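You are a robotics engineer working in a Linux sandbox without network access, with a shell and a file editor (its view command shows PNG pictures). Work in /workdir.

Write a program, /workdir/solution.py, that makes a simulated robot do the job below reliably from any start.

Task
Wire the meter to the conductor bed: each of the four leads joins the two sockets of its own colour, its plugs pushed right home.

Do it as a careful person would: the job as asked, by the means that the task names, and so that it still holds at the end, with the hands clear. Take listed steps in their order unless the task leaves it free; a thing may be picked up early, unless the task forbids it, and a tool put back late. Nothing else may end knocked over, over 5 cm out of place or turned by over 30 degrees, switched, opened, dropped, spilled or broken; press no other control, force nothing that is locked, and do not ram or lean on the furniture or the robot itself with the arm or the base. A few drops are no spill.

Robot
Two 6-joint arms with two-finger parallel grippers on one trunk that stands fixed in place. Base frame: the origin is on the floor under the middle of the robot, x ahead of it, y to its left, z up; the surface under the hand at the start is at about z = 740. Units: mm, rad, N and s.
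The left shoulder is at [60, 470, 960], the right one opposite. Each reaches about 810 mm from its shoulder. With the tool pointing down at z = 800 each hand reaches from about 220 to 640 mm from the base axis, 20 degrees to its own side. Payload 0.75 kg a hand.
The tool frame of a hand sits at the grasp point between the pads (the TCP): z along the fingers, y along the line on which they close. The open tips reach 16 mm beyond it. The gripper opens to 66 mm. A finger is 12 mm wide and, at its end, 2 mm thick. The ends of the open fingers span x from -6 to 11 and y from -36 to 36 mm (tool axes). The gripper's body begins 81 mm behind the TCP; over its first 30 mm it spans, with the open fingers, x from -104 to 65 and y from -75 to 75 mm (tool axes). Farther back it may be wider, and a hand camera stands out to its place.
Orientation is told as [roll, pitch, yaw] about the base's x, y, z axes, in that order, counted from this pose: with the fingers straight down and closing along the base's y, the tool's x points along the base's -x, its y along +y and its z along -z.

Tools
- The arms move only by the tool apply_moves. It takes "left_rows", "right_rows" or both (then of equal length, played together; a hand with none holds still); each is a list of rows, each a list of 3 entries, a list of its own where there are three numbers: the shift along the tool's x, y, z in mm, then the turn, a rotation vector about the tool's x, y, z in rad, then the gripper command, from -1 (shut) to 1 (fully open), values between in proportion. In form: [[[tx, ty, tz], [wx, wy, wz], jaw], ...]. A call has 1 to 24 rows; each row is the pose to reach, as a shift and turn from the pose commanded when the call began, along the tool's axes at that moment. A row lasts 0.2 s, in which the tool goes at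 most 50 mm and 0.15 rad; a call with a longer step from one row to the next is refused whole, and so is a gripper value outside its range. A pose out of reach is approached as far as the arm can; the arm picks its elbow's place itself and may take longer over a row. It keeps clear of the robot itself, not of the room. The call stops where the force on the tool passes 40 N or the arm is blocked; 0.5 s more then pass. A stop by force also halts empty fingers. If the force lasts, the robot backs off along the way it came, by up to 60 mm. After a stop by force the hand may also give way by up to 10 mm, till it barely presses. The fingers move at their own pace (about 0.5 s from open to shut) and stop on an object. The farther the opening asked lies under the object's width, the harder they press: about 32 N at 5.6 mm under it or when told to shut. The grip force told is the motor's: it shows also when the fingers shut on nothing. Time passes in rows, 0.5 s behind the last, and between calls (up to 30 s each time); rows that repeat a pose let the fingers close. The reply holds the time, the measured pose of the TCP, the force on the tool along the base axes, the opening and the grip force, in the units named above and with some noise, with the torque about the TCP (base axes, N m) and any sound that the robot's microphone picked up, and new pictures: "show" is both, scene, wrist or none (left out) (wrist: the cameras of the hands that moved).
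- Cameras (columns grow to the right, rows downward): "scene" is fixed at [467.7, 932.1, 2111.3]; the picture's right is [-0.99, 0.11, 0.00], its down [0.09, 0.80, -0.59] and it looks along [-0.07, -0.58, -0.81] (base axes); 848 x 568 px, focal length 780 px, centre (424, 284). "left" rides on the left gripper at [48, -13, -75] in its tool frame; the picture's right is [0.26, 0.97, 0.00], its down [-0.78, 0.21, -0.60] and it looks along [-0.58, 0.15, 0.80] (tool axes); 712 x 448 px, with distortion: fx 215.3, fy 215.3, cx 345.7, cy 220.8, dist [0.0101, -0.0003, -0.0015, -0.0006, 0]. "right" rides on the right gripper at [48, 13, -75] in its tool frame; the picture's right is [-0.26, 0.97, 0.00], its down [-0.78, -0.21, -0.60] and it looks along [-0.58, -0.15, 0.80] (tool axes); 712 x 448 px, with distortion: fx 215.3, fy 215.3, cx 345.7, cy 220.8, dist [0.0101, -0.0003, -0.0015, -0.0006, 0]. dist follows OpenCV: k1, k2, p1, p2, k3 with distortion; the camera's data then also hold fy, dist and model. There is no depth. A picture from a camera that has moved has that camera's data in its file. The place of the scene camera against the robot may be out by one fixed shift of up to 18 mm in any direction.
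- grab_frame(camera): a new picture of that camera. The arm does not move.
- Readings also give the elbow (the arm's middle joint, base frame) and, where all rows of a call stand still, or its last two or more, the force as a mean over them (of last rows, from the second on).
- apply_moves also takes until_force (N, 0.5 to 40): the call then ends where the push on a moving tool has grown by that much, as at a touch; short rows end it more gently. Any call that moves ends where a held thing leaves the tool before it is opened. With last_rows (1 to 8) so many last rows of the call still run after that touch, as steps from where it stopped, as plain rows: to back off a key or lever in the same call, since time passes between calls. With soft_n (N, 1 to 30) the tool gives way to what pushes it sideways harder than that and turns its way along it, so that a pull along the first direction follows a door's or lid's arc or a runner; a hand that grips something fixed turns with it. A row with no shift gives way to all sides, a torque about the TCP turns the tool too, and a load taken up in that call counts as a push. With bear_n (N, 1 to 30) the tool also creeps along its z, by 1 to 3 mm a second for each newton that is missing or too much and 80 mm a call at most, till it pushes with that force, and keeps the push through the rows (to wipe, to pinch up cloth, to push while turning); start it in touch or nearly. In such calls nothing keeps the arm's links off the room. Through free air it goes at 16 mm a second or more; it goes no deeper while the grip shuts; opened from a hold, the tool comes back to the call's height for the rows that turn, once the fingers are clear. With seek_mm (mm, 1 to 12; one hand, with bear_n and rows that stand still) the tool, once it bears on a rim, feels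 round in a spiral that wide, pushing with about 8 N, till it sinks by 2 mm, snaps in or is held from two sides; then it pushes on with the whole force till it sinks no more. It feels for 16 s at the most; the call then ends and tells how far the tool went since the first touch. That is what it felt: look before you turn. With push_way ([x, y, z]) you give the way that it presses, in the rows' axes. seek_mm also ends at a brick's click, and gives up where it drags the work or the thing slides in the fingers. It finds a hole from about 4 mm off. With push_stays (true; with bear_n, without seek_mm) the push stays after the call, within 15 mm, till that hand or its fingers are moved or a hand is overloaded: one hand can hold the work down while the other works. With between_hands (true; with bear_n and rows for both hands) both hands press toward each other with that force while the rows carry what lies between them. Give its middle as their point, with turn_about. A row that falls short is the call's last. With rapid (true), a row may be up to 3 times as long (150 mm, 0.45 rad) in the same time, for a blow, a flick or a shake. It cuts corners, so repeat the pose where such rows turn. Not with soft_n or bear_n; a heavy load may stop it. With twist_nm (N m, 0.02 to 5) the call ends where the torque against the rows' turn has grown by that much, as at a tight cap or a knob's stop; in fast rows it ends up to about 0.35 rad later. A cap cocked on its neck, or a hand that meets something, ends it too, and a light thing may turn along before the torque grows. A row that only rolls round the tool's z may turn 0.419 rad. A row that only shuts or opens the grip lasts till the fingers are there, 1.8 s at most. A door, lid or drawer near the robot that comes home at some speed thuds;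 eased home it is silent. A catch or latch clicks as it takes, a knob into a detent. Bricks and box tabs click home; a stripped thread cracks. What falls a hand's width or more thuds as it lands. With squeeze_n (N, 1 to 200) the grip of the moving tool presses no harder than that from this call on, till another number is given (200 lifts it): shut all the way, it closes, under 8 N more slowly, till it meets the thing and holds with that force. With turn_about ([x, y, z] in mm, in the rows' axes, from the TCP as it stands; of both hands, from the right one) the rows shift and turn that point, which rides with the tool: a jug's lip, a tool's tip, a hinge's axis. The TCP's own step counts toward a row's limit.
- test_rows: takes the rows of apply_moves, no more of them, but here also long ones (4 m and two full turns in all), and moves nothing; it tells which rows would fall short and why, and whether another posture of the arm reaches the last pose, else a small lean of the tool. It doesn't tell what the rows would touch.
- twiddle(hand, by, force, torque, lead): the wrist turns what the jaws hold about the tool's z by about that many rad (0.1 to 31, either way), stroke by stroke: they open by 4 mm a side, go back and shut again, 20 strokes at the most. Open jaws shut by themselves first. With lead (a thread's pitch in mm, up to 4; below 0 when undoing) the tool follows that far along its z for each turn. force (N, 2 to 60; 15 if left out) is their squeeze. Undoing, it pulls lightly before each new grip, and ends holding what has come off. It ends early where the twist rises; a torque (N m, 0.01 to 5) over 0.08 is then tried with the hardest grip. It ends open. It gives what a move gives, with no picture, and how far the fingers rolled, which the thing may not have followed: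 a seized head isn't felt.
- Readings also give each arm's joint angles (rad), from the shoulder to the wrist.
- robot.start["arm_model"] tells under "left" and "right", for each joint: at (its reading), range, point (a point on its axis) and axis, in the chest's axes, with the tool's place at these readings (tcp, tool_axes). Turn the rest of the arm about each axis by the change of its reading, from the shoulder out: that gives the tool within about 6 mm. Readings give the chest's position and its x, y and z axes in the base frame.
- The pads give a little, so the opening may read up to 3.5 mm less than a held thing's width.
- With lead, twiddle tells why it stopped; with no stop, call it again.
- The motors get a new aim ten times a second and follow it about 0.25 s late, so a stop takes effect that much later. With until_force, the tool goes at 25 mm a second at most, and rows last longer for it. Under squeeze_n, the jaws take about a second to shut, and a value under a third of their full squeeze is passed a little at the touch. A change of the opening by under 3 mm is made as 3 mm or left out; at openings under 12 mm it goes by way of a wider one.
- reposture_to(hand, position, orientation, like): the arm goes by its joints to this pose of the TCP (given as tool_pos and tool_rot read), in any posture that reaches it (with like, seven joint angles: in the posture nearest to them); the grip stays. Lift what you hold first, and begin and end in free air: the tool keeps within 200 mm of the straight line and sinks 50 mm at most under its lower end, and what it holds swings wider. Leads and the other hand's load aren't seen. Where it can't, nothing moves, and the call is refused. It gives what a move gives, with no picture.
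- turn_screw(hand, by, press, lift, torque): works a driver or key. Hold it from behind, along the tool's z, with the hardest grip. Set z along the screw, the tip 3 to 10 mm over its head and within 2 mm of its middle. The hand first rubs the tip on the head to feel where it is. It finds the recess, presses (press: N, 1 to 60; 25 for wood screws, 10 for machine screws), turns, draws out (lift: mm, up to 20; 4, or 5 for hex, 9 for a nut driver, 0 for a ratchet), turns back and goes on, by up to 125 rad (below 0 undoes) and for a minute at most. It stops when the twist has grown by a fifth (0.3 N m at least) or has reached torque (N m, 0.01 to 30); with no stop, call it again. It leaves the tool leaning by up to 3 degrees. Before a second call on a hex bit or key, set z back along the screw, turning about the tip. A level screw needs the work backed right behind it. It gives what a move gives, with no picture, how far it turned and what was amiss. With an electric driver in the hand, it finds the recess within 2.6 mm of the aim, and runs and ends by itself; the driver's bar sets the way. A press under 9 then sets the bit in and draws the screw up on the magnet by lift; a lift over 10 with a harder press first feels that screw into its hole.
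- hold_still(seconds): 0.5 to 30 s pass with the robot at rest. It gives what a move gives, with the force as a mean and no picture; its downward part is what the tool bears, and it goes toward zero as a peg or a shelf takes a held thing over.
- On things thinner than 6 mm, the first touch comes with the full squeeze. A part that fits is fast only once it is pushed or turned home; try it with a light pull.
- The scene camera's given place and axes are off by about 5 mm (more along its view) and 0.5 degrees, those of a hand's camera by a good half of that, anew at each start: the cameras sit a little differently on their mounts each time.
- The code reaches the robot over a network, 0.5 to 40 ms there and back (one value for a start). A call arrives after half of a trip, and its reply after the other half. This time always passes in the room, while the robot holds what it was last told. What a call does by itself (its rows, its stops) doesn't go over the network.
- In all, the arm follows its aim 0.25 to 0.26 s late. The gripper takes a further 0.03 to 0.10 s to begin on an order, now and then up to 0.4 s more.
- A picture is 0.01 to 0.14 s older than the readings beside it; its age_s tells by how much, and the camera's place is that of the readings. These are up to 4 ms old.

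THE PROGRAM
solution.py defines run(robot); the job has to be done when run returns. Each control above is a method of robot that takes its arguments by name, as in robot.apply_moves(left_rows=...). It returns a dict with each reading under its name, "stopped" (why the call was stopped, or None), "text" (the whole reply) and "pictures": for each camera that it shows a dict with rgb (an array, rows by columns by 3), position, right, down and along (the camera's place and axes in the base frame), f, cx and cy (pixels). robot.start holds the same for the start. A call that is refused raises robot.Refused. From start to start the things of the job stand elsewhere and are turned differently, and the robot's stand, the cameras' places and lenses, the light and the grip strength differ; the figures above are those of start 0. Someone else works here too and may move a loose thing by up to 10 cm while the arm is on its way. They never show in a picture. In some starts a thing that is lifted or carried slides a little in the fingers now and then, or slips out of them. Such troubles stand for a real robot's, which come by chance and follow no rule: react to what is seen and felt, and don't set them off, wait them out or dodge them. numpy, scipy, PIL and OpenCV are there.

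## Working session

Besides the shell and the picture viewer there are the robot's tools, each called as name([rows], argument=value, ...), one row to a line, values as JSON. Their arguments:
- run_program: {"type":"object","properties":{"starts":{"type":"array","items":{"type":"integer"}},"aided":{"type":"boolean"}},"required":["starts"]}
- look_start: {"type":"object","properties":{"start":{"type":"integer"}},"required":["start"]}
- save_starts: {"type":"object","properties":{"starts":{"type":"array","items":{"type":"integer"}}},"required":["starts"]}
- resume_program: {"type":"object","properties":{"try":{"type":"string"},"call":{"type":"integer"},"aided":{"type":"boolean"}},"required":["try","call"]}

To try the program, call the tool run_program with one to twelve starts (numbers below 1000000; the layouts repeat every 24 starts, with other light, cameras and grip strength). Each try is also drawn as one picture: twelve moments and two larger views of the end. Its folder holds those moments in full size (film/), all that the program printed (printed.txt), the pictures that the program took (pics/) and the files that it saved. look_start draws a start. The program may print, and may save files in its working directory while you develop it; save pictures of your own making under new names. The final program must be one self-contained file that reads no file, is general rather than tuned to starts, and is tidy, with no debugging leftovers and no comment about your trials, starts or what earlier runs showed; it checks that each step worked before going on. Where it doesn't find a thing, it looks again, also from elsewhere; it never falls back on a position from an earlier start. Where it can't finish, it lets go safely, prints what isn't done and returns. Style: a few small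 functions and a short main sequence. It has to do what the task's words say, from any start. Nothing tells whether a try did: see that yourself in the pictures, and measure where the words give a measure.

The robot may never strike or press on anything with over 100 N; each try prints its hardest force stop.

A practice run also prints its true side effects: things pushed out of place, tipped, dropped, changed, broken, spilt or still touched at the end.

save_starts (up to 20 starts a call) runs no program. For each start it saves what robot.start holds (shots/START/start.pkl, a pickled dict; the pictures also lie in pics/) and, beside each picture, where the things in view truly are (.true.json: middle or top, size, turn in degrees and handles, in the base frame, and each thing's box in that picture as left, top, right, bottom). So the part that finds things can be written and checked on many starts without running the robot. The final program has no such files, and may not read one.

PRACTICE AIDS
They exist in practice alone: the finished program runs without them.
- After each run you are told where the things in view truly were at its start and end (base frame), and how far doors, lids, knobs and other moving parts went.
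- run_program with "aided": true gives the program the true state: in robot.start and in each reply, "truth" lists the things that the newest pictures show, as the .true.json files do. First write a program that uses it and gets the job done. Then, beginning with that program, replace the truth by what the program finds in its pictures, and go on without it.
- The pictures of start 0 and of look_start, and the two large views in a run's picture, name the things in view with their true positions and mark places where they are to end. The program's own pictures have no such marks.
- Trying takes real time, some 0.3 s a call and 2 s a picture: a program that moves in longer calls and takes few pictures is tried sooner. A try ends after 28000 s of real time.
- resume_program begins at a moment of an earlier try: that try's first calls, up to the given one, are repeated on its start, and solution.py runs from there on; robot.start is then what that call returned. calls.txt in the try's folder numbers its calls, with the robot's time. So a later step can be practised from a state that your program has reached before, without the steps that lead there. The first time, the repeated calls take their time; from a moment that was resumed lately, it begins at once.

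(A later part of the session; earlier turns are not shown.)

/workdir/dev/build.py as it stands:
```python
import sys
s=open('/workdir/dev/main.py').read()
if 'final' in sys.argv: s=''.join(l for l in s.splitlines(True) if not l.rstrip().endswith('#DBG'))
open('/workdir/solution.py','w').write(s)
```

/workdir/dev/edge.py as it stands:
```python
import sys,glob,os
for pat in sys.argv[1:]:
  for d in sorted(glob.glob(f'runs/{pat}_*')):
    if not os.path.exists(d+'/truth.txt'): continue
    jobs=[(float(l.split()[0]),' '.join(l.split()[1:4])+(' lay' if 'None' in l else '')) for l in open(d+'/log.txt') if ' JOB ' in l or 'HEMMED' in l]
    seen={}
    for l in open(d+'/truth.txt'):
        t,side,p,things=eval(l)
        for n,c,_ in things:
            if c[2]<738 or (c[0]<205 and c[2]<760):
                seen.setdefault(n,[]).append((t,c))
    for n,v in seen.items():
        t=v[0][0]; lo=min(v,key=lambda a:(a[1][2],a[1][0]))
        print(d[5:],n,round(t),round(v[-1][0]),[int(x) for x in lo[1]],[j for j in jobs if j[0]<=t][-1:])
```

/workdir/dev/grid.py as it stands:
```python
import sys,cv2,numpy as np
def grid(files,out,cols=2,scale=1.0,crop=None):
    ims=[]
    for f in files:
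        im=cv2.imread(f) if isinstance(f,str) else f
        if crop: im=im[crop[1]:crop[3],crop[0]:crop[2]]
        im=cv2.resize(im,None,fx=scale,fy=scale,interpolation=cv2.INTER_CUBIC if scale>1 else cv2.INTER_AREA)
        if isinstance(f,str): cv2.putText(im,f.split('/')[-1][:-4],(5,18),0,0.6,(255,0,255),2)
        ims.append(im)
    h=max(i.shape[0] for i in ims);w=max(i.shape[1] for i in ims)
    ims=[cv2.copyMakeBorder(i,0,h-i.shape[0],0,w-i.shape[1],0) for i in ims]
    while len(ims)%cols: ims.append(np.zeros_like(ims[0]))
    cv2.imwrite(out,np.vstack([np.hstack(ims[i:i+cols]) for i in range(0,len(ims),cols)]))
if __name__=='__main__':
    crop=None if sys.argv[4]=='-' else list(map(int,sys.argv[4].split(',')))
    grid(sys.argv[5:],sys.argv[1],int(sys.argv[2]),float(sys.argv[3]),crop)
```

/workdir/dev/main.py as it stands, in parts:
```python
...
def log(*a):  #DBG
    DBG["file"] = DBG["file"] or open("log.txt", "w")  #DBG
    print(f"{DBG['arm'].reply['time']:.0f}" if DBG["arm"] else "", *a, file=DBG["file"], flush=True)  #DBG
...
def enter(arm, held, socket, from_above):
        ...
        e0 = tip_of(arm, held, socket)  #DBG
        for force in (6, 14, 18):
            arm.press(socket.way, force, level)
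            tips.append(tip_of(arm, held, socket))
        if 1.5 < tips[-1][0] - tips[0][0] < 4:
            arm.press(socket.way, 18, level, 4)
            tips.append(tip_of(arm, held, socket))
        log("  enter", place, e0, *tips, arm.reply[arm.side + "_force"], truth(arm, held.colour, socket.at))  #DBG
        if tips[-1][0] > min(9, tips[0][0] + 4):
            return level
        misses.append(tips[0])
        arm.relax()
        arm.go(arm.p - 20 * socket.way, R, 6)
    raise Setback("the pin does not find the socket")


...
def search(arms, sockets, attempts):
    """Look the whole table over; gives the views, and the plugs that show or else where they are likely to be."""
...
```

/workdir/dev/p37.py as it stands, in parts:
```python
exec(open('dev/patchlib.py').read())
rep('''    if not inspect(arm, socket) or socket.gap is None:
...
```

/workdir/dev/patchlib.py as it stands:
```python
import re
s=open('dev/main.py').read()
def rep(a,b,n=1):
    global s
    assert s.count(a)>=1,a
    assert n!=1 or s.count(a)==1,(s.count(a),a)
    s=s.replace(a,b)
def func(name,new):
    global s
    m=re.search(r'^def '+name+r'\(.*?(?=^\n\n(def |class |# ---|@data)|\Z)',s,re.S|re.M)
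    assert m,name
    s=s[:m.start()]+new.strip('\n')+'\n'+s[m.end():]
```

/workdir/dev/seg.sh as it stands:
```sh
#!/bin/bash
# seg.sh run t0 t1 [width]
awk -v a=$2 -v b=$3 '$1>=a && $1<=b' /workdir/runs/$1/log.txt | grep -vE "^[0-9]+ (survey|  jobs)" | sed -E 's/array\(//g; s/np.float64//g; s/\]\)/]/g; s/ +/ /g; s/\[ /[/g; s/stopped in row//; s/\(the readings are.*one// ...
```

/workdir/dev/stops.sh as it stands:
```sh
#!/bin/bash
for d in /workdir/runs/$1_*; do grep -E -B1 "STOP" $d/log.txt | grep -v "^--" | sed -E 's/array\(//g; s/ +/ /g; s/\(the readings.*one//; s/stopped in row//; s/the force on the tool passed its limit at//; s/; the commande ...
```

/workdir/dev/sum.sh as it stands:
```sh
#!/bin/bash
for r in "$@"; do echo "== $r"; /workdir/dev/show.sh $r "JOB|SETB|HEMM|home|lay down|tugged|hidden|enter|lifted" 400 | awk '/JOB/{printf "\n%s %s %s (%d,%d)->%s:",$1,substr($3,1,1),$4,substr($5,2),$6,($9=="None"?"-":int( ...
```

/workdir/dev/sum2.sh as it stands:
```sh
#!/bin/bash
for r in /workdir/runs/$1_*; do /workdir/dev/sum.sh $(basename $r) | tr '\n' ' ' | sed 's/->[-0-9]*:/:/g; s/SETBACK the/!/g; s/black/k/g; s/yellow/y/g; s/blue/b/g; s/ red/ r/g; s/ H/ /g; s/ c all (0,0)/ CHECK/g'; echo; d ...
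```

```bash
cd /workdir; dev/sum2.sh 052; dev/stops.sh 052; python3 dev/edge.py 052; cat runs/052_*/printed.txt
```

```text
== 052_start134  66 l r (287,54): e T 129 l r (343,121): e T 185 r k (330,-46): e T 242 r k (401,-48): e T 308 r b (491,-74): EM 334 r y (460,-280): e T 396 r y (339,-289): lay 435 l y (390,10): e T 487 r b (436,-61): EM 506 r b (436,-65): lay 539 r b (439,-144): e e F T 622 r b (525,-77): EM^^^^ e F T 721 l b (447,-48): EM^^^^ e T 798 r b (372,-124): e T 845 CHECK: F F F F F F F F 
== 052_start135  55 r k (494,-40): e ! plug has shifted in the fingers; 123 r k (419,-43): e T 177 r k (376,-26): e T 237 l r (338,58): e T 301 l r (386,85): e T 355 l b (499,188): e T 410 l b (442,140): lay 438 r b (428,-27): e T 498 r y (419,-137): e T 550 r y (438,-245): EM^^^^ e T 632 l y (354,209): e T 680 CHECK: F F F F F F F F 
== 052_start136  56 l r (261,108): e e T 131 l y (253,7): e T 186 l b (441,72): e T 243 r b (432,43): EM^^^^ e T 340 r b (349,-191): e T 390 l y (357,36): e T 444 l r (354,85): e T 503 r k (448,-125): lay 545 r k (397,-83): e e T 604 r k (310,-87): e T 652 CHECK: F F F F F F F F 
== 052_start137  56 r k (428,-167): e T 116 r k (444,-132): e T 171 l r (340,178): e T 224 l b (341,98): e T 277 r y (280,-9): e T 332 l b (415,54): lay 369 l r (370,176): e T 417 r b (357,-57): e T 498 l y (200,45): lay 535 l y (318,57): e T 574 CHECK: F F F F F F F F 
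== 052_start138  55 l r (252,12): e T 117 r y (441,-31): e T 173 l y (397,54): e T 230 r k (271,8): e T 287 r k (459,-144): e T 344 l b (458,82): lay 384 l b (353,-23): e T 434 l r (293,95): e F T 506 r b (383,-73): e T 557 CHECK: F F F F F F F F 
== 052_start140  56 r y (256,-204): e T 122 l r (270,151): e T 179 r k (427,-140): e T 237 r k (417,-176): e e T 302 l b (429,58): e T 361 l r (301,166): e T 412 r b (392,62): EM^^^^ e T 505 r b (373,-200): EM^^^^ e T 595 r y (382,-180): lay 623 l y (392,-55): e T 675 r b (362,-244): e T 733 CHECK: F F F F F F F F 
== 052_start149  55 l r (267,-2): e T 122 l r (344,76): e T 180 r k (429,-158): lay 226 r k (311,-97): e T 282 r y (436,-41): e T 337 r k (445,-264): e e T 409 l y (412,50): e T 461 l b (446,145): EM 478 l b (503,147): EM 491 l b (504,147): EM tug 529 r b (419,10): lay 563 r b (353,-11): e T 609 l b (524,159): EM^^^^ e T 682 r b (316,-211): e T 725 CHECK: F F F F F F F F 
== 052_start187  53 l r (267,122): e T 117 l y (234,13): e T 179 l y (425,106): e T 226 l r (301,128): e e T 294 l b (376,235): e T 352 r k (437,-78): e e T 425 r k (392,-83): e T 475 l b (273,182): lay 505 r b (312,6): lay 535 r b (316,-34): e T 583 CHECK: F F F F F F F F 
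== 052_start193  57 l r (238,149): e T 124 l b (402,105): e T 177 l y (248,19): ! plug has shifted in the fingers; 220 l y (310,45): e T 273 l y (423,24): e T 323 r k (397,-110): lay 367 r k (384,-40): e T 417 l b (401,171): lay 451 l r (301,132): e T 506 r b (327,45): e T 563 r k (405,-117): e T 607 CHECK: F F F F F F F F 
== 052_start211  54 l r (269,123): e T 112 l y (240,14): e T 174 r k (435,-78): lay 217 l y (318,100): e T 267 l b (291,194): e T 328 l r (353,163): EM^^^^ e T 416 l r (302,96): e T 468 l b (431,64): EM^^^^ e T 549 r k (371,-14): e T 601 l b (322,217): lay 629 r b (327,5): e T 681 l k (427,-113): lay 715 r k (397,-49): e T 759 CHECK: F F F F F F F F 
== 052_start217  55 l r (239,149): e T 117 l y (238,19): e F F F T 235 r k (397,-108): e T 300 l y (433,12): e T 352 r k (332,-152): e T 405 l b (391,174): e T 460 l b (369,91): ! move was stopped; 482 l r (287,111): e T 540 r b (394,98): EM^^^^ e T 638 l b (298,221): lay 665 r b (344,-16): lay 696 r b (384,-140): e F 776 r b (384,-161): e T 818 CHECK: F F F F F F F F 
== 052_start235  55 l r (270,159): e T 128 l y (240,40): ! plug has shifted in the fingers; 181 l y (421,89): e T 235 l r (320,127): e T 289 l y (356,103): e T 340 l b (367,188): e T 397 r k (433,-43): lay 441 r k (401,-71): e T 492 r k (372,3): e T 543 l b (274,153): lay 574 r b (315,9): lay 605 r b (353,-47): e T 653 CHECK: F F F F F F F F 
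134 934 inspect left red [523.3 24.35 786.16] seated [520.81 23.31 785.16 -0. -0. 0.57 0.98 1. 0. ] | 940 STOP  7 (left hand):  40 N  [498.9 25.7 793.6]
135 255 down 4.5 [ 1.74 -1.42 -1.51] [1.7, 0.5, 13.6] | 256 STOP  1 (left hand):  40 N  [348.7 89.1 758.2]
137 72 down 2.5 [-0.69 0.65 3.41] [-12.8, -10.4, 24.1] | 74 STOP  1 (right hand):  40 N  [ 427.6 -158.7 762.7]
137 627 inspect right blue [524.31 -25.31 785.59] seated [521.38 -22.54 783.38 0. -0.01 2.34 0.98 1 | 633 STOP  5 (right hand):  40 N  [501.3 -25.9 791.8]
140 73 down 2.4999999999999996 [ 2.25 -0.32 0.11] [-3.4, -8.3, 16.7] | 74 STOP  1 (right hand):  52 N  [ 253.6 -216.6 755.6]
140 805 inspect left yellow [518.6 30.55 784.26] seated [520.12 21.34 786.54 -0.01 -0. 2.31 0.98 0. | 811 STOP  5 (left hand):  40 N  [499.7 25.5 793.8]
149 238 down 2.5 [-0.04 0.94 1.68] [-3.1, -7.0, 19.6] | 240 STOP  1 (right hand):  40 N  [ 314.9 -122.8 761. ]
193 77 down 4.5 [ 0.5 -0.4 -1.6] [-0.2, 6.1, 19.6] | 78 STOP  1 (left hand):  52 N  [249.3 171.8 761.8]
193 463 down 4.5 [ 0.37 -1.12 -1.72] [1.5, 0.3, 14.3] | 464 STOP  1 (left hand):  40 N  [316.9 143.5 763.5]
217 75 down 4.5 [ 0.41 0.49 -1.43] [-8.0, 13.0, 19.7] | 76 STOP  1 (left hand):  41 N  [253.3 168.9 762.6]
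217 471 shut [ 4.16 -0.42 4.52] 12.2 28.1 | 472 STOP  4 (left hand): the held thing left the tool [346.7 127.5 770.1]
217 495 down 4.5 [ 0.23 -1.04 -1.2 ] [-7.7, 10.0, 15.2] | 496 STOP  1 (left hand):  40 N  [307.3 127.7 763.5]
052_start137 yel 318 516 [200, 44, 746] [(277.0, 'JOB right yellow')]
052_start193 yel 209 235 [181, -4, 742] [(177.0, 'JOB left yellow')]
```

```bash
cd /workdir; dev/seg.sh 052_start217 696 777 200; dev/seg.sh 052_start193 177 221 200
```

```text
696 STATE [('blu', 374, -146, 748), ('blu', 467, 25, 782), ('red', 467, 380, 782), ('red', 467, 125, 782), ('bla', 467, -25, 782), ('bla', 467, -280, 782), ('yel', 467, 280, 782), ('yel', 467, 75, 782
696 JOB right blue [384.24 -140.15 746.2 ] -> [473.81 -183.7 785.88]
699 again 60 [([384.54, -145.2 , 746.66], 20, [0.96, 1. , 0. , 1.29])] ([374.0, -146.0, 748.0], 74, -70.0)
699 grip 0.0 [22. 0.] room 36 0.0
701 again 24 [([381.43, -147.11, 749.45], 20, [0.96, 0.99, 0.06, 1.25])] ([374.0, -146.0, 748.0], 74, -70.0)
703 down 2.5 [-0.38 -0.46 -2.4 ] [2.6, 1.6, 4.1]
704 down 4.5 [-0.08 1.04 -4.5 ] [-5.8, -6.2, 4.5]
705 down 6.5 [0.82 1.24 -5.2 ] [0.3, 2.4, 8.8]
706 down 8.5 [0.92 1.14 -5.2 ] [-1.1, -1.8, 9.5]
707 shut [-1.38 4.04 -5.3 ] 11.4 28.3
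710 held [20. -0.56 2.58 0.18 0.04 0.77 0.76] 11.4 0.0
717 sight 45 0 ring [474.71 -187.01 785.55] [-0. -0.01 -0. ] [1. 0.71 0.02] tip-ring [-45.32 3.23 -0.02] [0. 0.04 -0.06] ([401.0, -178.0, 785.0], 86, -88.0)
717 held [21.53 -1.31 -0.66 0.12 0.04 0.71 0.75] 11.4
718 sight 20 0 ring [472.59 -185.59 785.76] [0. -0. 0.] [0.85 0.49 0. ] tip-ring [-17.75 -2.77 0.51] [0. 0.05 -0.06] ([425.0, -183.0, 788.0], 83, -88.0)
726 enter [0. -0.5] [1.31 0.78 0.04] [8.09 -6.3 0.6 ] [9.26 -6.35 0.42] [9.45 -6.21 0.33] [-18.9, -2.3, 3.9] ([452.0, -186.0, 788.0], 82, -90.0)
730 press 22 1 0.5 [441. -191.1 796.1] [-21.3, -2.9, 2.3] None ([452.0, -186.0, 789.0], 81, -90.0)
734 press 25 1 0.5 [446.4 -191.3 798.3] [-19.1, 0.1, 2.8] None ([452.0, -186.0, 791.0], 75, -90.0)
738 press 28 1 2.7 [466.5 -200.8 804. ] [-11.1, 2.3, 2.8] None ([467.0, -195.0, 800.0], 16, -91.0)
740 home False ([372.0, -169.0, 747.0], 89, 66.0)
743 inspect right blue [472.59 -185.59 785.76] seated None ring ([473.39, -183.03, 785.49], [1. , -0.02, -0. ], [1. , 0.99, 0.05]) ([372.0, -169.0, 747.0], 89, 66.0)
749 STATE [('blu', 372, -169, 747), ('blu', 467, 25, 782), ('red', 467, 380, 782), ('red', 467, 125, 782), ('bla', 467, -25, 782), ('bla', 467, -280, 782), ('yel', 467, 280, 782), ('yel', 467, 75, 782
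776 JOB right blue [384.02 -161.79 746.2 ] -> [473.46 -181.95 785.66]
177 STATE [('blu', 467, 25, 782), ('blu', 392, 165, 747), ('red', 467, 380, 782), ('red', 296, 136, 746), ('bla', 353, -148, 746), ('bla', 397, -117, 746), ('yel', 247, 13, 746), ('yel', 299, -1, 746)
177 JOB left yellow [248.96 19.7 746.2 ] -> [475.19 81.78 782.7 ]
186 again 60 [([248.64, 24.6 , 750.6 ], 77, [1. , 0.81, 0.06, 1.28]), ([301.16, 12.82, 750.61], 76, [1. , 0.8 , 0. , 1.16])] ([247.0, 13.0, 746.0], 90, -78.0)
186 grip 38.0 [8. 10.] room 20 0.05
188 again 24 [([248.75, 23.45, 750.76], 79, [1. , 0.99, 0. , 1.27])] ([247.0, 13.0, 746.0], 90, -78.0)
190 down 0.41 [0.83 0.18 -1.16] [-0.2, 2.2, 5.6]
191 down 2.41 [0.93 0.18 -1.16] [-2.6, 8.3, 7.4]
192 down 4.41 [1.33 -0.32 -1.16] [-1.0, 6.7, 11.0]
193 shut [1.93 -1.52 -1.66] 11.5 33.5
196 held [15.29 -0.33 2.36 -0.17 0.01 1. 0.7 ] 11.5 0.0
204 sight 45 0 ring [472.45 85.72 782.35] [-0. 0.03 -0.02] [1. 0.67 -0.04] tip-ring [-41.54 -4.99 1.46] [0. 0.06 0.12] ([408.0, 72.0, 782.0], 97, -140.0)
204 held [15.45 -0.14 1.4 -0.2 0.02 1. 0.73] 11.5
204 SETBACK the plug has shifted in the fingers
220 STATE [('blu', 467, 25, 782), ('blu', 392, 165, 747), ('red', 467, 380, 782), ('red', 296, 136, 746), ('bla', 353, -148, 746), ('bla', 397, -117, 746), ('yel', 302, 49, 747), ('yel', 364, 35, 746)
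220 JOB left yellow [310.77 45.83 746.2 ] -> [472.73 83.19 783.7 ]
```

```bash
cd /workdir; cat > dev/t48.py <<'EOF'
import re,glob,numpy as np
np.set_printoptions(precision=1,suppress=True,linewidth=200)
rows=[];names=[]
for f in sorted(glob.glob('runs/0[345]*/log.txt')):
    if int(f[5:8])<36: continue
    L=open(f).read().splitlines()
    for i,l in enumerate(L):
        w=l.split()
        if len(w)>1 and w[1]=='enter':
            a=re.findall(r'\[([^\]]*)\]',l)
            t=[np.array(x.split(),float) for x in a[2:] if ',' not in x]
            m=re.search(r'\(\[([^\]]*)\]',l)
            if not m: continue
            c=np.array(m.group(1).split(','),float)
            home=467 if int(f.split('start')[1].split('/')[0])%24 in (1,19) else 517
            acc=t[-1][0]>min(9,t[0][0]+4)
            rows.append((acc,home-c[0],t[0][0],*t[-1],c[2]));names.append(f[5:17]+' '+w[0])
R=np.array(rows)
ok=(R[:,1]<13.5)&(abs(R[:,6]-782)<3)
print(len(R),'acc',R[:,0].sum(),'acc&ok',(ok&(R[:,0]>0)).sum())
print('side pct',np.percentile(abs(R[ok&(R[:,0]>0),4]),[50,90,99,100]),'high',np.percentile(abs(R[ok&(R[:,0]>0),5]),[50,90,99,100]))
for k in np.where((R[:,0]>0)&(~ok|(abs(R[:,4])>4.5)))[0]: print(names[k],R[k],ok[k])
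print('rejected but in',((R[:,0]==0)&ok).sum(),'rejected',(R[:,0]==0).sum())
EOF
python3 dev/t48.py
```

```text
899 acc 820.0 acc&ok 815
side pct [0.7 1.7 2.9 3.9] high [0.9 2.2 3.2 3.8]
042_start91/ 161 [  1.    9.    2.8   7.3   1.   -0.1 779. ] False
046_start87/ 531 [  1.   16.    8.6   9.4  -4.7   0.8 786. ] False
046_start88/ 320 [  1.   11.    4.8   9.3  -0.2   1.3 786. ] False
052_start134 578 [  1.   11.    4.8   9.   -0.2  -0.3 779. ] False
052_start217 726 [  1.   15.    8.1   9.4  -6.2   0.3 788. ] False
rejected but in 0 rejected 79
```

```bash
cd /workdir; cat > dev/p38.py <<'EOF'
exec(open('dev/patchlib.py').read())
rep('''        if tips[-1][0] > min(9, tips[0][0] + 4):
''','''        depth, aside, _ = tips[-1]
        if depth > min(9, tips[0][0] + 4) and abs(aside) < 4.3:
''')
open('dev/main.py','w').write(s)
EOF
python3 dev/p38.py; cp dev/main.py dev/main_053.py; python3 dev/build.py final; awk 'length>120' solution.py; grep -nE "DBG|[^.]log\(|truth|pickle|dbg|open\(|print\(" solution.py; grep -nE "#" solution.py; python3 -c "
import importlib.util as u
s=u.spec_from_file_location('s','solution.py');m=u.module_from_spec(s);s.loader.exec_module(m);print(m.run)"; cp solution.py dev/solution_053.py
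```

```text
1293:            print(f"Not done: the {colour} lead has only {count} of its 2 plugs pushed home.")
19:PLATE_X, PLATE_Z = 180.0, 830.0  # front and top of the robot's own base plate
20:CASE_HEIGHT, LOOP_HEIGHT = 105.0, 130.0  # how high the meter and the loops of the cords may stand
22:# Plug: pin length, and radius against the distance behind its shoulder. Socket: the coloured ring's radii.
26:CORD, HANG = 2.0, 530.0  # a cord's radius, and how far a lead hangs down from the hand
28:# One finger in tool axes, y counted from its pad: corners of its hull, and the edges that its camera sees.
35:# The grip: the fingers lean towards the pin, so that their knuckles stay clear of the socket's panel.
38:BEHIND, TIGHT = 17.0, 4.0  # how far behind its shoulder a plug is gripped, and the least room that the hand needs
39:THICK, AJAR, OPEN, WIDE = 12.6, 17.0, 26.0, 66.0  # openings; from the first on, more than a plug is in the grip
41:# The six moving joints: their places in the readings, their friction (rad) and their give (rad per N mm).
45:SWING = 9200.0  # the most torque asked of the first joint; with more the arm counts as blocked
62:    score: float = 1.0  # how well its picture matches
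64:    gap: float = None  # of a socket: how far its plug seems to stand out; None while it is empty
69:# ---------------------------------------------------------------- geometry
116:# ---------------------------------------------------------------- pictures
283:        tint = -0.35 * np.log(0.02 - tint)  # sets the plug off against its own shadow
393:# ---------------------------------------------------------------- arms
406:        self.offset, self.skew = np.zeros(3), np.eye(3)  # how the camera's place and the hand's axes are misread
580:# ---------------------------------------------------------------- planning
744:# ---------------------------------------------------------------- looking
854:# ---------------------------------------------------------------- handling
973:    above[0] = max(above[0], PLATE_X + 160)  # nearer to the table's edge, the lead might slide off
1211:# ---------------------------------------------------------------- the job
<function run at 0x7fe806911ee0>
```

run_program(starts=[251,252,253,254,255,256,257,258,259,260,261,262], aided=false)

```text
start 251: the program ran to its end; ended at 925 s after 438 calls; force stops 1, the hardest at 40 N; side effects: none; picture: runs/053_start251/film.png
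truly, at the start (base frame, mm): blue meter lead middle [401.0, 219.0, 743.0]; blue banana plug middle [465.0, 73.0, 746.0], turned 19.0 degrees; blue banana plug middle [510.0, 103.0, 746.0], turned -167.0 degrees; red meter lead middle [375.0, 210.0, 745.0]; red banana plug middle [272.0, 88.0, 746.0], turned -36.0 degrees; red banana plug middle [316.0, 63.0, 746.0], turned -23.0 degrees; black meter lead middle [515.0, -270.0, 783.0]; black banana plug middle [407.0, -174.0, 746.0], turned -140.0 degrees; black banana plug middle [451.0, -142.0, 746.0], turned 23.0 degrees; yellow meter lead middle [339.0, -199.0, 743.0]; yellow banana plug middle [339.0, -40.0, 746.0], turned -87.0 degrees; yellow banana plug middle [392.0, -50.0, 746.0], turned -37.0 degrees
truly, at the end (base frame, mm): blue meter lead middle [374.0, -156.0, 768.0]; blue banana plug middle [517.0, -280.0, 782.0], turned -90.0 degrees; blue banana plug middle [517.0, -75.0, 782.0], turned -90.0 degrees; red meter lead middle [425.0, 164.0, 758.0]; red banana plug middle [517.0, 25.0, 782.0], turned 94.0 degrees; red banana plug middle [517.0, 280.0, 782.0], turned -88.0 degrees; black meter lead middle [407.0, -256.0, 758.0]; black banana plug middle [517.0, -125.0, 782.0], turned 89.0 degrees; black banana plug middle [517.0, -380.0, 782.0], turned -90.0 degrees; yellow meter lead middle [372.0, 69.0, 755.0]; yellow banana plug middle [517.0, 180.0, 782.0], turned 142.0 degrees; yellow banana plug middle [517.0, -25.0, 782.0], turned -92.0 degrees

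start 252: the program ran to its end; ended at 822 s after 403 calls; force stops 0; side effects: none; picture: runs/053_start252/film.png
truly, at the start (base frame, mm): blue meter lead middle [327.0, 162.0, 743.0]; blue banana plug middle [319.0, 3.0, 746.0], turned 51.0 degrees; blue banana plug middle [372.0, 10.0, 746.0], turned 176.0 degrees; red meter lead middle [319.0, 291.0, 743.0]; red banana plug middle [264.0, 136.0, 746.0], turned 99.0 degrees; red banana plug middle [310.0, 140.0, 746.0], turned -148.0 degrees; black meter lead middle [474.0, -108.0, 743.0]; black banana plug middle [420.0, 37.0, 746.0], turned -29.0 degrees; black banana plug middle [471.0, 54.0, 746.0], turned -112.0 degrees; yellow meter lead middle [302.0, -259.0, 743.0]; yellow banana plug middle [251.0, -109.0, 746.0], turned -55.0 degrees; yellow banana plug middle [304.0, -100.0, 746.0], turned -21.0 degrees
truly, at the end (base frame, mm): blue meter lead middle [389.0, -118.0, 763.0]; blue banana plug middle [517.0, -25.0, 782.0], turned 65.0 degrees; blue banana plug middle [517.0, -230.0, 782.0], turned 90.0 degrees; red meter lead middle [398.0, 204.0, 756.0]; red banana plug middle [517.0, 330.0, 782.0], turned -93.0 degrees; red banana plug middle [517.0, 75.0, 782.0], turned 103.0 degrees; black meter lead middle [408.0, -214.0, 763.0]; black banana plug middle [517.0, -75.0, 782.0], turned -90.0 degrees; black banana plug middle [517.0, -330.0, 782.0], turned -90.0 degrees; yellow meter lead middle [373.0, 130.0, 767.0]; yellow banana plug middle [517.0, 25.0, 782.0], turned -90.0 degrees; yellow banana plug middle [517.0, 230.0, 782.0], turned -90.0 degrees

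start 253: the program ran to its end; ended at 899 s after 432 calls; force stops 0; side effects: none; picture: runs/053_start253/film.png
truly, at the start (base frame, mm): blue meter lead middle [473.0, 243.0, 743.0]; blue banana plug middle [387.0, 118.0, 746.0], turned 54.0 degrees; blue banana plug middle [431.0, 86.0, 746.0], turned 91.0 degrees; red meter lead middle [280.0, 163.0, 743.0]; red banana plug middle [323.0, 10.0, 746.0], turned 107.0 degrees; red banana plug middle [372.0, 33.0, 746.0], turned 103.0 degrees; black meter lead middle [400.0, -254.0, 743.0]; black banana plug middle [370.0, -97.0, 746.0], turned -45.0 degrees; black banana plug middle [424.0, -96.0, 746.0], turned -132.0 degrees; yellow meter lead middle [239.0, -226.0, 743.0]; yellow banana plug middle [252.0, -67.0, 746.0], turned -80.0 degrees; yellow banana plug middle [304.0, -81.0, 746.0], turned -44.0 degrees
truly, at the end (base frame, mm): blue meter lead middle [375.0, -111.0, 754.0]; blue banana plug middle [517.0, -230.0, 782.0], turned 97.0 degrees; blue banana plug middle [517.0, -25.0, 782.0], turned -96.0 degrees; red meter lead middle [393.0, 203.0, 756.0]; red banana plug middle [517.0, 330.0, 782.0], turned -94.0 degrees; red banana plug middle [517.0, 75.0, 782.0], turned 105.0 degrees; black meter lead middle [378.0, -212.0, 764.0]; black banana plug middle [517.0, -75.0, 782.0], turned 89.0 degrees; black banana plug middle [517.0, -330.0, 782.0], turned 91.0 degrees; yellow meter lead middle [402.0, 135.0, 755.0]; yellow banana plug middle [517.0, 25.0, 782.0], turned -91.0 degrees; yellow banana plug middle [517.0, 230.0, 782.0], turned 71.0 degrees

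start 254: the program ran to its end; ended at 892 s after 445 calls; force stops 0; side effects: none; picture: runs/053_start254/film.png
truly, at the start (base frame, mm): blue meter lead middle [478.0, 104.0, 742.0]; blue banana plug middle [430.0, -42.0, 746.0], turned -2.0 degrees; blue banana plug middle [481.0, -57.0, 746.0], turned 12.0 degrees; red meter lead middle [371.0, 204.0, 743.0]; red banana plug middle [287.0, 68.0, 746.0], turned 59.0 degrees; red banana plug middle [337.0, 48.0, 746.0], turned 56.0 degrees; black meter lead middle [307.0, -198.0, 743.0]; black banana plug middle [321.0, -39.0, 746.0], turned -60.0 degrees; black banana plug middle [373.0, -54.0, 746.0], turned -148.0 degrees; yellow meter lead middle [447.0, -421.0, 743.0]; yellow banana plug middle [394.0, -271.0, 746.0], turned -55.0 degrees; yellow banana plug middle [448.0, -262.0, 746.0], turned -20.0 degrees
truly, at the end (base frame, mm): blue meter lead middle [373.0, -163.0, 761.0]; blue banana plug middle [517.0, -75.0, 782.0], turned -90.0 degrees; blue banana plug middle [517.0, -280.0, 782.0], turned -90.0 degrees; red meter lead middle [402.0, 154.0, 755.0]; red banana plug middle [517.0, 280.0, 782.0], turned -171.0 degrees; red banana plug middle [517.0, 25.0, 782.0], turned 94.0 degrees; black meter lead middle [434.0, -201.0, 763.0]; black banana plug middle [517.0, -125.0, 782.0], turned -92.0 degrees; black banana plug middle [517.0, -380.0, 782.0], turned 90.0 degrees; yellow meter lead middle [415.0, 6.0, 758.0]; yellow banana plug middle [517.0, 180.0, 782.0], turned 91.0 degrees; yellow banana plug middle [517.0, -25.0, 782.0], turned -93.0 degrees

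start 255: the program ran to its end; ended at 815 s after 386 calls; force stops 2, the hardest at 40 N; side effects: none; picture: runs/053_start255/film.png
truly, at the start (base frame, mm): blue meter lead middle [420.0, 332.0, 743.0]; blue banana plug middle [437.0, 174.0, 746.0], turned 105.0 degrees; blue banana plug middle [489.0, 189.0, 746.0], turned 157.0 degrees; red meter lead middle [379.0, 210.0, 743.0]; red banana plug middle [341.0, 75.0, 746.0], turned -5.0 degrees; red banana plug middle [388.0, 48.0, 746.0], turned 115.0 degrees; black meter lead middle [438.0, -203.0, 743.0]; black banana plug middle [423.0, -44.0, 746.0], turned -50.0 degrees; black banana plug middle [477.0, -48.0, 746.0], turned -137.0 degrees; yellow meter lead middle [316.0, -294.0, 743.0]; yellow banana plug middle [342.0, -137.0, 746.0], turned -83.0 degrees; yellow banana plug middle [393.0, -155.0, 746.0], turned -49.0 degrees
truly, at the end (base frame, mm): blue meter lead middle [374.0, -139.0, 761.0]; blue banana plug middle [517.0, -230.0, 782.0], turned -90.0 degrees; blue banana plug middle [517.0, -25.0, 782.0], turned 91.0 degrees; red meter lead middle [402.0, 209.0, 755.0]; red banana plug middle [517.0, 330.0, 782.0], turned -89.0 degrees; red banana plug middle [517.0, 75.0, 782.0], turned 98.0 degrees; black meter lead middle [401.0, -200.0, 762.0]; black banana plug middle [517.0, -330.0, 782.0], turned 90.0 degrees; black banana plug middle [517.0, -75.0, 782.0], turned -90.0 degrees; yellow meter lead middle [402.0, 143.0, 767.0]; yellow banana plug middle [517.0, 230.0, 782.0], turned 97.0 degrees; yellow banana plug middle [517.0, 25.0, 782.0], turned -90.0 degrees

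start 256: the program ran to its end; ended at 822 s after 390 calls; force stops 1, the hardest at 40 N; side effects: none; picture: runs/053_start256/film.png
truly, at the start (base frame, mm): blue meter lead middle [316.0, 183.0, 743.0]; blue banana plug middle [386.0, 37.0, 746.0], turned 59.0 degrees; blue banana plug middle [431.0, 73.0, 746.0], turned -114.0 degrees; red meter lead middle [366.0, 223.0, 744.0]; red banana plug middle [257.0, 108.0, 746.0], turned -121.0 degrees; red banana plug middle [302.0, 76.0, 746.0], turned -124.0 degrees; black meter lead middle [479.0, -297.0, 743.0]; black banana plug middle [401.0, -171.0, 746.0], turned 6.0 degrees; black banana plug middle [445.0, -138.0, 746.0], turned -104.0 degrees; yellow meter lead middle [288.0, -160.0, 743.0]; yellow banana plug middle [244.0, -7.0, 746.0], turned -58.0 degrees; yellow banana plug middle [298.0, -1.0, 746.0], turned -23.0 degrees
truly, at the end (base frame, mm): blue meter lead middle [396.0, -74.0, 754.0]; blue banana plug middle [517.0, -230.0, 782.0], turned 88.0 degrees; blue banana plug middle [517.0, -25.0, 782.0], turned 90.0 degrees; red meter lead middle [460.0, 258.0, 755.0]; red banana plug middle [517.0, 330.0, 782.0], turned -92.0 degrees; red banana plug middle [517.0, 75.0, 782.0], turned 94.0 degrees; black meter lead middle [440.0, -187.0, 761.0]; black banana plug middle [517.0, -75.0, 782.0], turned 104.0 degrees; black banana plug middle [517.0, -330.0, 782.0], turned 91.0 degrees; yellow meter lead middle [406.0, 96.0, 760.0]; yellow banana plug middle [517.0, 25.0, 782.0], turned -90.0 degrees; yellow banana plug middle [517.0, 230.0, 782.0], turned 100.0 degrees

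start 257: the program ran to its end; ended at 726 s after 355 calls; force stops 0; side effects: none; picture: runs/053_start257/film.png
truly, at the start (base frame, mm): blue meter lead middle [416.0, 217.0, 744.0]; blue banana plug middle [350.0, 75.0, 746.0], turned 150.0 degrees; blue banana plug middle [402.0, 60.0, 746.0], turned 145.0 degrees; red meter lead middle [338.0, 352.0, 743.0]; red banana plug middle [336.0, 192.0, 746.0], turned 79.0 degrees; red banana plug middle [390.0, 201.0, 746.0], turned 99.0 degrees; black meter lead middle [351.0, -293.0, 743.0]; black banana plug middle [368.0, -134.0, 746.0], turned -61.0 degrees; black banana plug middle [420.0, -149.0, 746.0], turned -149.0 degrees; yellow meter lead middle [279.0, -170.0, 743.0]; yellow banana plug middle [235.0, -17.0, 746.0], turned -58.0 degrees; yellow banana plug middle [289.0, -12.0, 746.0], turned -24.0 degrees
truly, at the end (base frame, mm): blue meter lead middle [405.0, -92.0, 763.0]; blue banana plug middle [517.0, -25.0, 782.0], turned 92.0 degrees; blue banana plug middle [517.0, -230.0, 782.0], turned 102.0 degrees; red meter lead middle [398.0, 205.0, 756.0]; red banana plug middle [517.0, 330.0, 782.0], turned -93.0 degrees; red banana plug middle [517.0, 75.0, 782.0], turned 107.0 degrees; black meter lead middle [383.0, -207.0, 765.0]; black banana plug middle [517.0, -330.0, 782.0], turned 89.0 degrees; black banana plug middle [517.0, -75.0, 782.0], turned 100.0 degrees; yellow meter lead middle [392.0, 75.0, 758.0]; yellow banana plug middle [517.0, 230.0, 782.0], turned 92.0 degrees; yellow banana plug middle [517.0, 25.0, 782.0], turned -91.0 degrees

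start 258: the program ran to its end; ended at 889 s after 444 calls; force stops 3, the hardest at 40 N; side effects: none; picture: runs/053_start258/film.png
truly, at the start (base frame, mm): blue meter lead middle [484.0, 244.0, 743.0]; blue banana plug middle [413.0, 114.0, 746.0], turned 39.0 degrees; blue banana plug middle [458.0, 84.0, 746.0], turned 101.0 degrees; red meter lead middle [247.0, 183.0, 743.0]; red banana plug middle [242.0, 23.0, 746.0], turned 89.0 degrees; red banana plug middle [296.0, 31.0, 746.0], turned 86.0 degrees; black meter lead middle [302.0, -265.0, 743.0]; black banana plug middle [353.0, -116.0, 746.0], turned 2.0 degrees; black banana plug middle [401.0, -139.0, 746.0], turned -71.0 degrees; yellow meter lead middle [339.0, -161.0, 743.0]; yellow banana plug middle [382.0, -11.0, 746.0], turned -52.0 degrees; yellow banana plug middle [434.0, -29.0, 746.0], turned -63.0 degrees
truly, at the end (base frame, mm): blue meter lead middle [374.0, -115.0, 755.0]; blue banana plug middle [517.0, -230.0, 782.0], turned -117.0 degrees; blue banana plug middle [517.0, -25.0, 782.0], turned 91.0 degrees; red meter lead middle [397.0, 204.0, 759.0]; red banana plug middle [517.0, 330.0, 782.0], turned -93.0 degrees; red banana plug middle [517.0, 75.0, 782.0], turned -96.0 degrees; black meter lead middle [377.0, -200.0, 755.0]; black banana plug middle [517.0, -75.0, 782.0], turned 114.0 degrees; black banana plug middle [517.0, -330.0, 782.0], turned 93.0 degrees; yellow meter lead middle [373.0, 115.0, 753.0]; yellow banana plug middle [517.0, 230.0, 782.0], turned -95.0 degrees; yellow banana plug middle [517.0, 25.0, 782.0], turned -92.0 degrees

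start 259: the program ran to its end; ended at 790 s after 386 calls; force stops 0; side effects: none; picture: runs/053_start259/film.png
truly, at the start (base frame, mm): blue meter lead middle [363.0, 361.0, 743.0]; blue banana plug middle [291.0, 215.0, 746.0], turned -109.0 degrees; blue banana plug middle [361.0, 202.0, 746.0], turned -7.0 degrees; red meter lead middle [288.0, 295.0, 743.0]; red banana plug middle [266.0, 138.0, 746.0], turned 25.0 degrees; red banana plug middle [320.0, 139.0, 746.0], turned 162.0 degrees; black meter lead middle [446.0, -228.0, 743.0]; black banana plug middle [387.0, -95.0, 746.0], turned 1.0 degrees; black banana plug middle [432.0, -66.0, 746.0], turned -115.0 degrees; yellow meter lead middle [331.0, -109.0, 743.0]; yellow banana plug middle [242.0, 16.0, 746.0], turned -24.0 degrees; yellow banana plug middle [286.0, 47.0, 746.0], turned -22.0 degrees
truly, at the end (base frame, mm): blue meter lead middle [345.0, -27.0, 755.0]; blue banana plug middle [467.0, 75.0, 782.0], turned 143.0 degrees; blue banana plug middle [467.0, -130.0, 782.0], turned 100.0 degrees; red meter lead middle [348.0, 300.0, 758.0]; red banana plug middle [467.0, 430.0, 782.0], turned -91.0 degrees; red banana plug middle [467.0, 175.0, 782.0], turned 127.0 degrees; black meter lead middle [352.0, -107.0, 757.0]; black banana plug middle [467.0, -230.0, 782.0], turned 92.0 degrees; black banana plug middle [467.0, 25.0, 782.0], turned -99.0 degrees; yellow meter lead middle [337.0, 255.0, 756.0]; yellow banana plug middle [467.0, 330.0, 782.0], turned -92.0 degrees; yellow banana plug middle [467.0, 125.0, 782.0], turned -124.0 degrees

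start 260: the program ran to its end; ended at 792 s after 389 calls; force stops 2, the hardest at 47 N; side effects: none; picture: runs/053_start260/film.png
truly, at the start (base frame, mm): blue meter lead middle [416.0, 243.0, 743.0]; blue banana plug middle [368.0, 91.0, 746.0], turned 86.0 degrees; blue banana plug middle [421.0, 84.0, 746.0], turned 131.0 degrees; red meter lead middle [239.0, 337.0, 743.0]; red banana plug middle [270.0, 180.0, 746.0], turned 90.0 degrees; red banana plug middle [321.0, 200.0, 746.0], turned 112.0 degrees; black meter lead middle [309.0, -256.0, 743.0]; black banana plug middle [369.0, -109.0, 746.0], turned -46.0 degrees; black banana plug middle [416.0, -137.0, 746.0], turned -176.0 degrees; yellow meter lead middle [363.0, -321.0, 744.0]; yellow banana plug middle [254.0, -201.0, 746.0], turned 128.0 degrees; yellow banana plug middle [299.0, -180.0, 747.0], turned 128.0 degrees
truly, at the end (base frame, mm): blue meter lead middle [392.0, -120.0, 757.0]; blue banana plug middle [517.0, -25.0, 782.0], turned 91.0 degrees; blue banana plug middle [517.0, -230.0, 782.0], turned -90.0 degrees; red meter lead middle [399.0, 204.0, 755.0]; red banana plug middle [517.0, 330.0, 782.0], turned -96.0 degrees; red banana plug middle [517.0, 75.0, 782.0], turned -100.0 degrees; black meter lead middle [380.0, -193.0, 756.0]; black banana plug middle [517.0, -330.0, 782.0], turned -89.0 degrees; black banana plug middle [517.0, -75.0, 782.0], turned 89.0 degrees; yellow meter lead middle [467.0, 181.0, 763.0]; yellow banana plug middle [517.0, 25.0, 782.0], turned -90.0 degrees; yellow banana plug middle [517.0, 230.0, 782.0], turned -90.0 degrees

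start 261: the program ran to its end; ended at 872 s after 414 calls; force stops 2, the hardest at 46 N; side effects: none; picture: runs/053_start261/film.png
truly, at the start (base frame, mm): blue meter lead middle [295.0, 239.0, 745.0]; blue banana plug middle [368.0, 99.0, 746.0], turned -126.0 degrees; blue banana plug middle [413.0, 129.0, 746.0], turned -145.0 degrees; red meter lead middle [260.0, 234.0, 743.0]; red banana plug middle [250.0, 79.0, 746.0], turned 26.0 degrees; red banana plug middle [310.0, 78.0, 746.0], turned 5.0 degrees; black meter lead middle [436.0, -204.0, 743.0]; black banana plug middle [396.0, -50.0, 746.0], turned -41.0 degrees; black banana plug middle [450.0, -45.0, 746.0], turned -128.0 degrees; yellow meter lead middle [390.0, -343.0, 743.0]; yellow banana plug middle [286.0, -222.0, 746.0], turned -33.0 degrees; yellow banana plug middle [333.0, -194.0, 746.0], turned 1.0 degrees
truly, at the end (base frame, mm): blue meter lead middle [414.0, -54.0, 757.0]; blue banana plug middle [517.0, -230.0, 782.0], turned -91.0 degrees; blue banana plug middle [517.0, -25.0, 782.0], turned 90.0 degrees; red meter lead middle [413.0, 142.0, 762.0]; red banana plug middle [517.0, 329.0, 782.0], turned -93.0 degrees; red banana plug middle [517.0, 75.0, 782.0], turned -65.0 degrees; black meter lead middle [386.0, -230.0, 757.0]; black banana plug middle [517.0, -75.0, 782.0], turned -93.0 degrees; black banana plug middle [517.0, -330.0, 782.0], turned 91.0 degrees; yellow meter lead middle [388.0, 122.0, 762.0]; yellow banana plug middle [517.0, 25.0, 782.0], turned -90.0 degrees; yellow banana plug middle [517.0, 230.0, 782.0], turned 117.0 degrees

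start 262: the program ran to its end; ended at 1598 s after 748 calls; force stops 12, the hardest at 57 N; side effects: none; picture: runs/053_start262/film.png
truly, at the start (base frame, mm): blue meter lead middle [477.0, 247.0, 743.0]; blue banana plug middle [419.0, 104.0, 746.0], turned 90.0 degrees; blue banana plug middle [470.0, 85.0, 746.0], turned 98.0 degrees; red meter lead middle [325.0, 222.0, 743.0]; red banana plug middle [291.0, 66.0, 746.0], turned 79.0 degrees; red banana plug middle [345.0, 64.0, 746.0], turned 75.0 degrees; black meter lead middle [437.0, -254.0, 743.0]; black banana plug middle [395.0, -103.0, 746.0], turned 4.0 degrees; black banana plug middle [449.0, -92.0, 746.0], turned -136.0 degrees; yellow meter lead middle [384.0, -351.0, 743.0]; yellow banana plug middle [291.0, -212.0, 746.0], turned -20.0 degrees; yellow banana plug middle [345.0, -207.0, 746.0], turned 11.0 degrees
truly, at the end (base frame, mm): blue meter lead middle [373.0, -165.0, 756.0]; blue banana plug middle [517.0, -280.0, 782.0], turned 91.0 degrees; blue banana plug middle [517.0, -75.0, 782.0], turned -91.0 degrees; red meter lead middle [386.0, 124.0, 774.0]; red banana plug middle [517.0, 25.0, 782.0], turned 91.0 degrees; red banana plug middle [517.0, 280.0, 782.0], turned 98.0 degrees; black meter lead middle [385.0, -268.0, 775.0]; black banana plug middle [517.0, -125.0, 782.0], turned 84.0 degrees; black banana plug middle [517.0, -380.0, 782.0], turned -94.0 degrees; yellow meter lead middle [392.0, 78.0, 757.0]; yellow banana plug middle [517.0, -25.0, 782.0], turned 94.0 degrees; yellow banana plug middle [517.0, 180.0, 782.0], turned 131.0 degrees
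```

```bash
cd /workdir; for r in runs/053_*; do echo -n "$(basename $r): $(wc -c < $r/printed.txt) bytes printed, $(ls $r/pics/*.png | wc -l) pics; "; done; echo; cmp solution.py runs/053_start262/solution.py && echo same; ls runs/053_start262/pics | head -8; cat runs/053_start262/pics/$(ls runs/053_start262/pics | grep json | sed -n 20p)
```

```text
053_start251: 0 bytes printed, 134 pics; 053_start252: 0 bytes printed, 124 pics; 053_start253: 0 bytes printed, 128 pics; 053_start254: 0 bytes printed, 146 pics; 053_start255: 0 bytes printed, 114 pics; 053_start256: 0 bytes printed, 117 pics; 053_start257: 0 bytes printed, 119 pics; 053_start258: 0 bytes printed, 130 pics; 053_start259: 0 bytes printed, 116 pics; 053_start260: 0 bytes printed, 120 pics; 053_start261: 0 bytes printed, 121 pics; 053_start262: 0 bytes printed, 202 pics; 
same
000_left.json
000_left.png
000_right.json
000_right.png
000_scene.json
000_scene.png
004_left.json
004_left.png
{"position": [337.0, -310.1, 869.9], "right": [-0.9442, -0.3154, 0.0951], "down": [-0.0924, 0.531, 0.8423], "along": [-0.3161, 0.7865, -0.5305], "f": 215.3, "cx": 345.7, "cy": 220.8, "fy": 215.3, "dist": [0.0101, -0.0003, -0.0015, -0.0006, 0], "model": "radial", "age_s": 0.106}
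```

View /workdir/runs/053_start262/film.png

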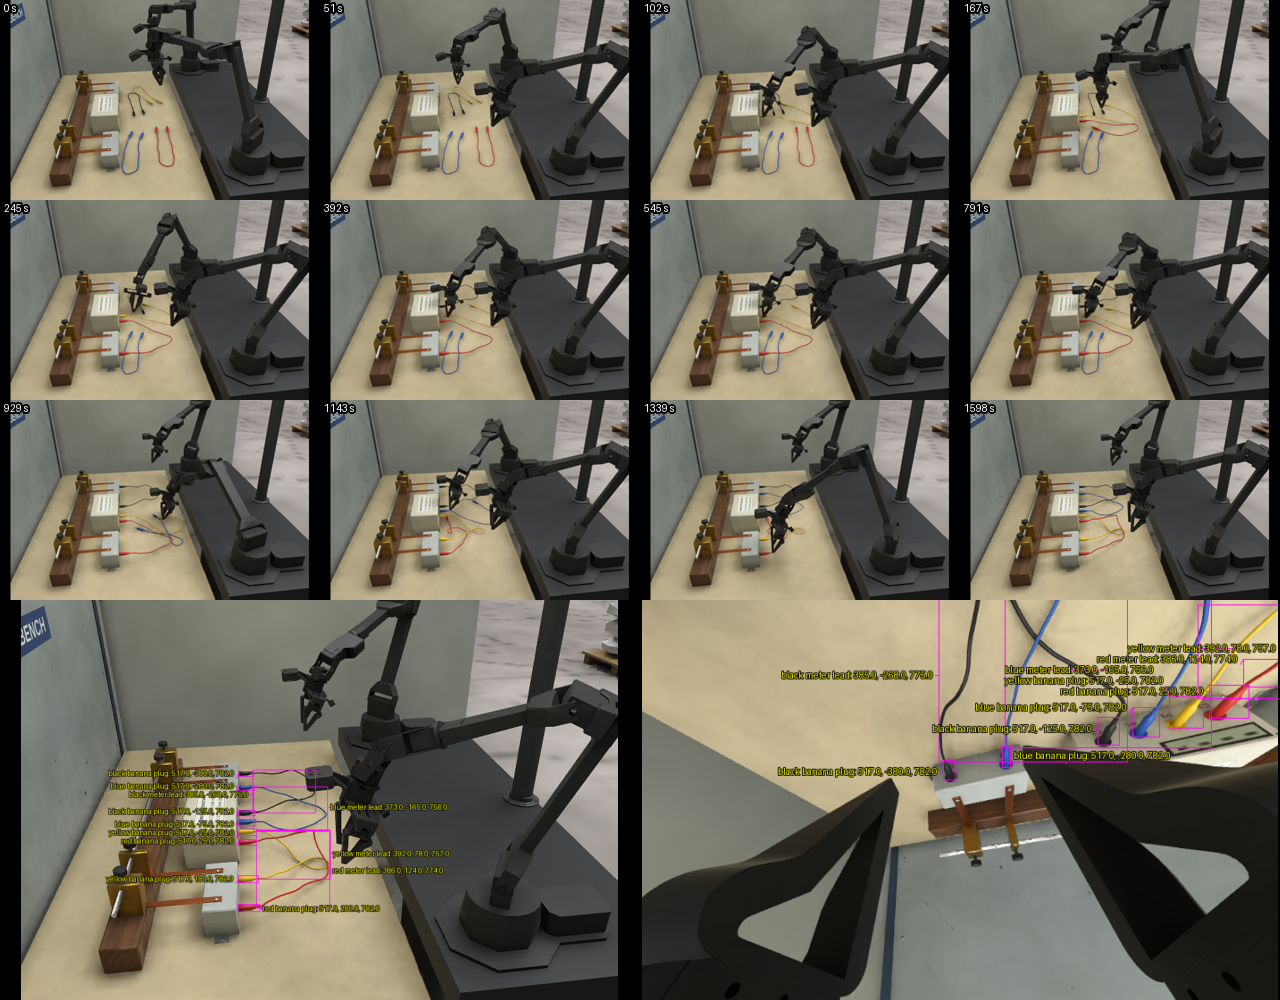

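```bash
cd /workdir; cat > dev/fpics.py <<'EOF'
import sys,glob,json,cv2,numpy as np
sys.path.insert(0,'dev')
from grid import grid
run,a,b,step,cols,scale=sys.argv[1],*map(int,sys.argv[2:6]),float(sys.argv[6])
T={int(l.split()[0]):float(l.split()[1]) for l in open(f'runs/{run}/calls.txt')}
ims=[]
for f in sorted(glob.glob(f'runs/{run}/pics/*.png')):
    n=int(f.split('/')[-1][:3]); t=T.get(n,0)
    if a<=t<=b:
        im=cv2.imread(f)[100:400,150:560].copy(); cv2.putText(im,f"{f.split('/')[-1][:5]} t={t:.0f}",(3,24),0,.9,(255,0,255),2); ims.append(im)
print(len(ims)); grid(ims[::step],'view/a.png',cols,scale)
EOF
python3 dev/fpics.py 053_start262 290 850 1 8 0.5
```

```text
55
```

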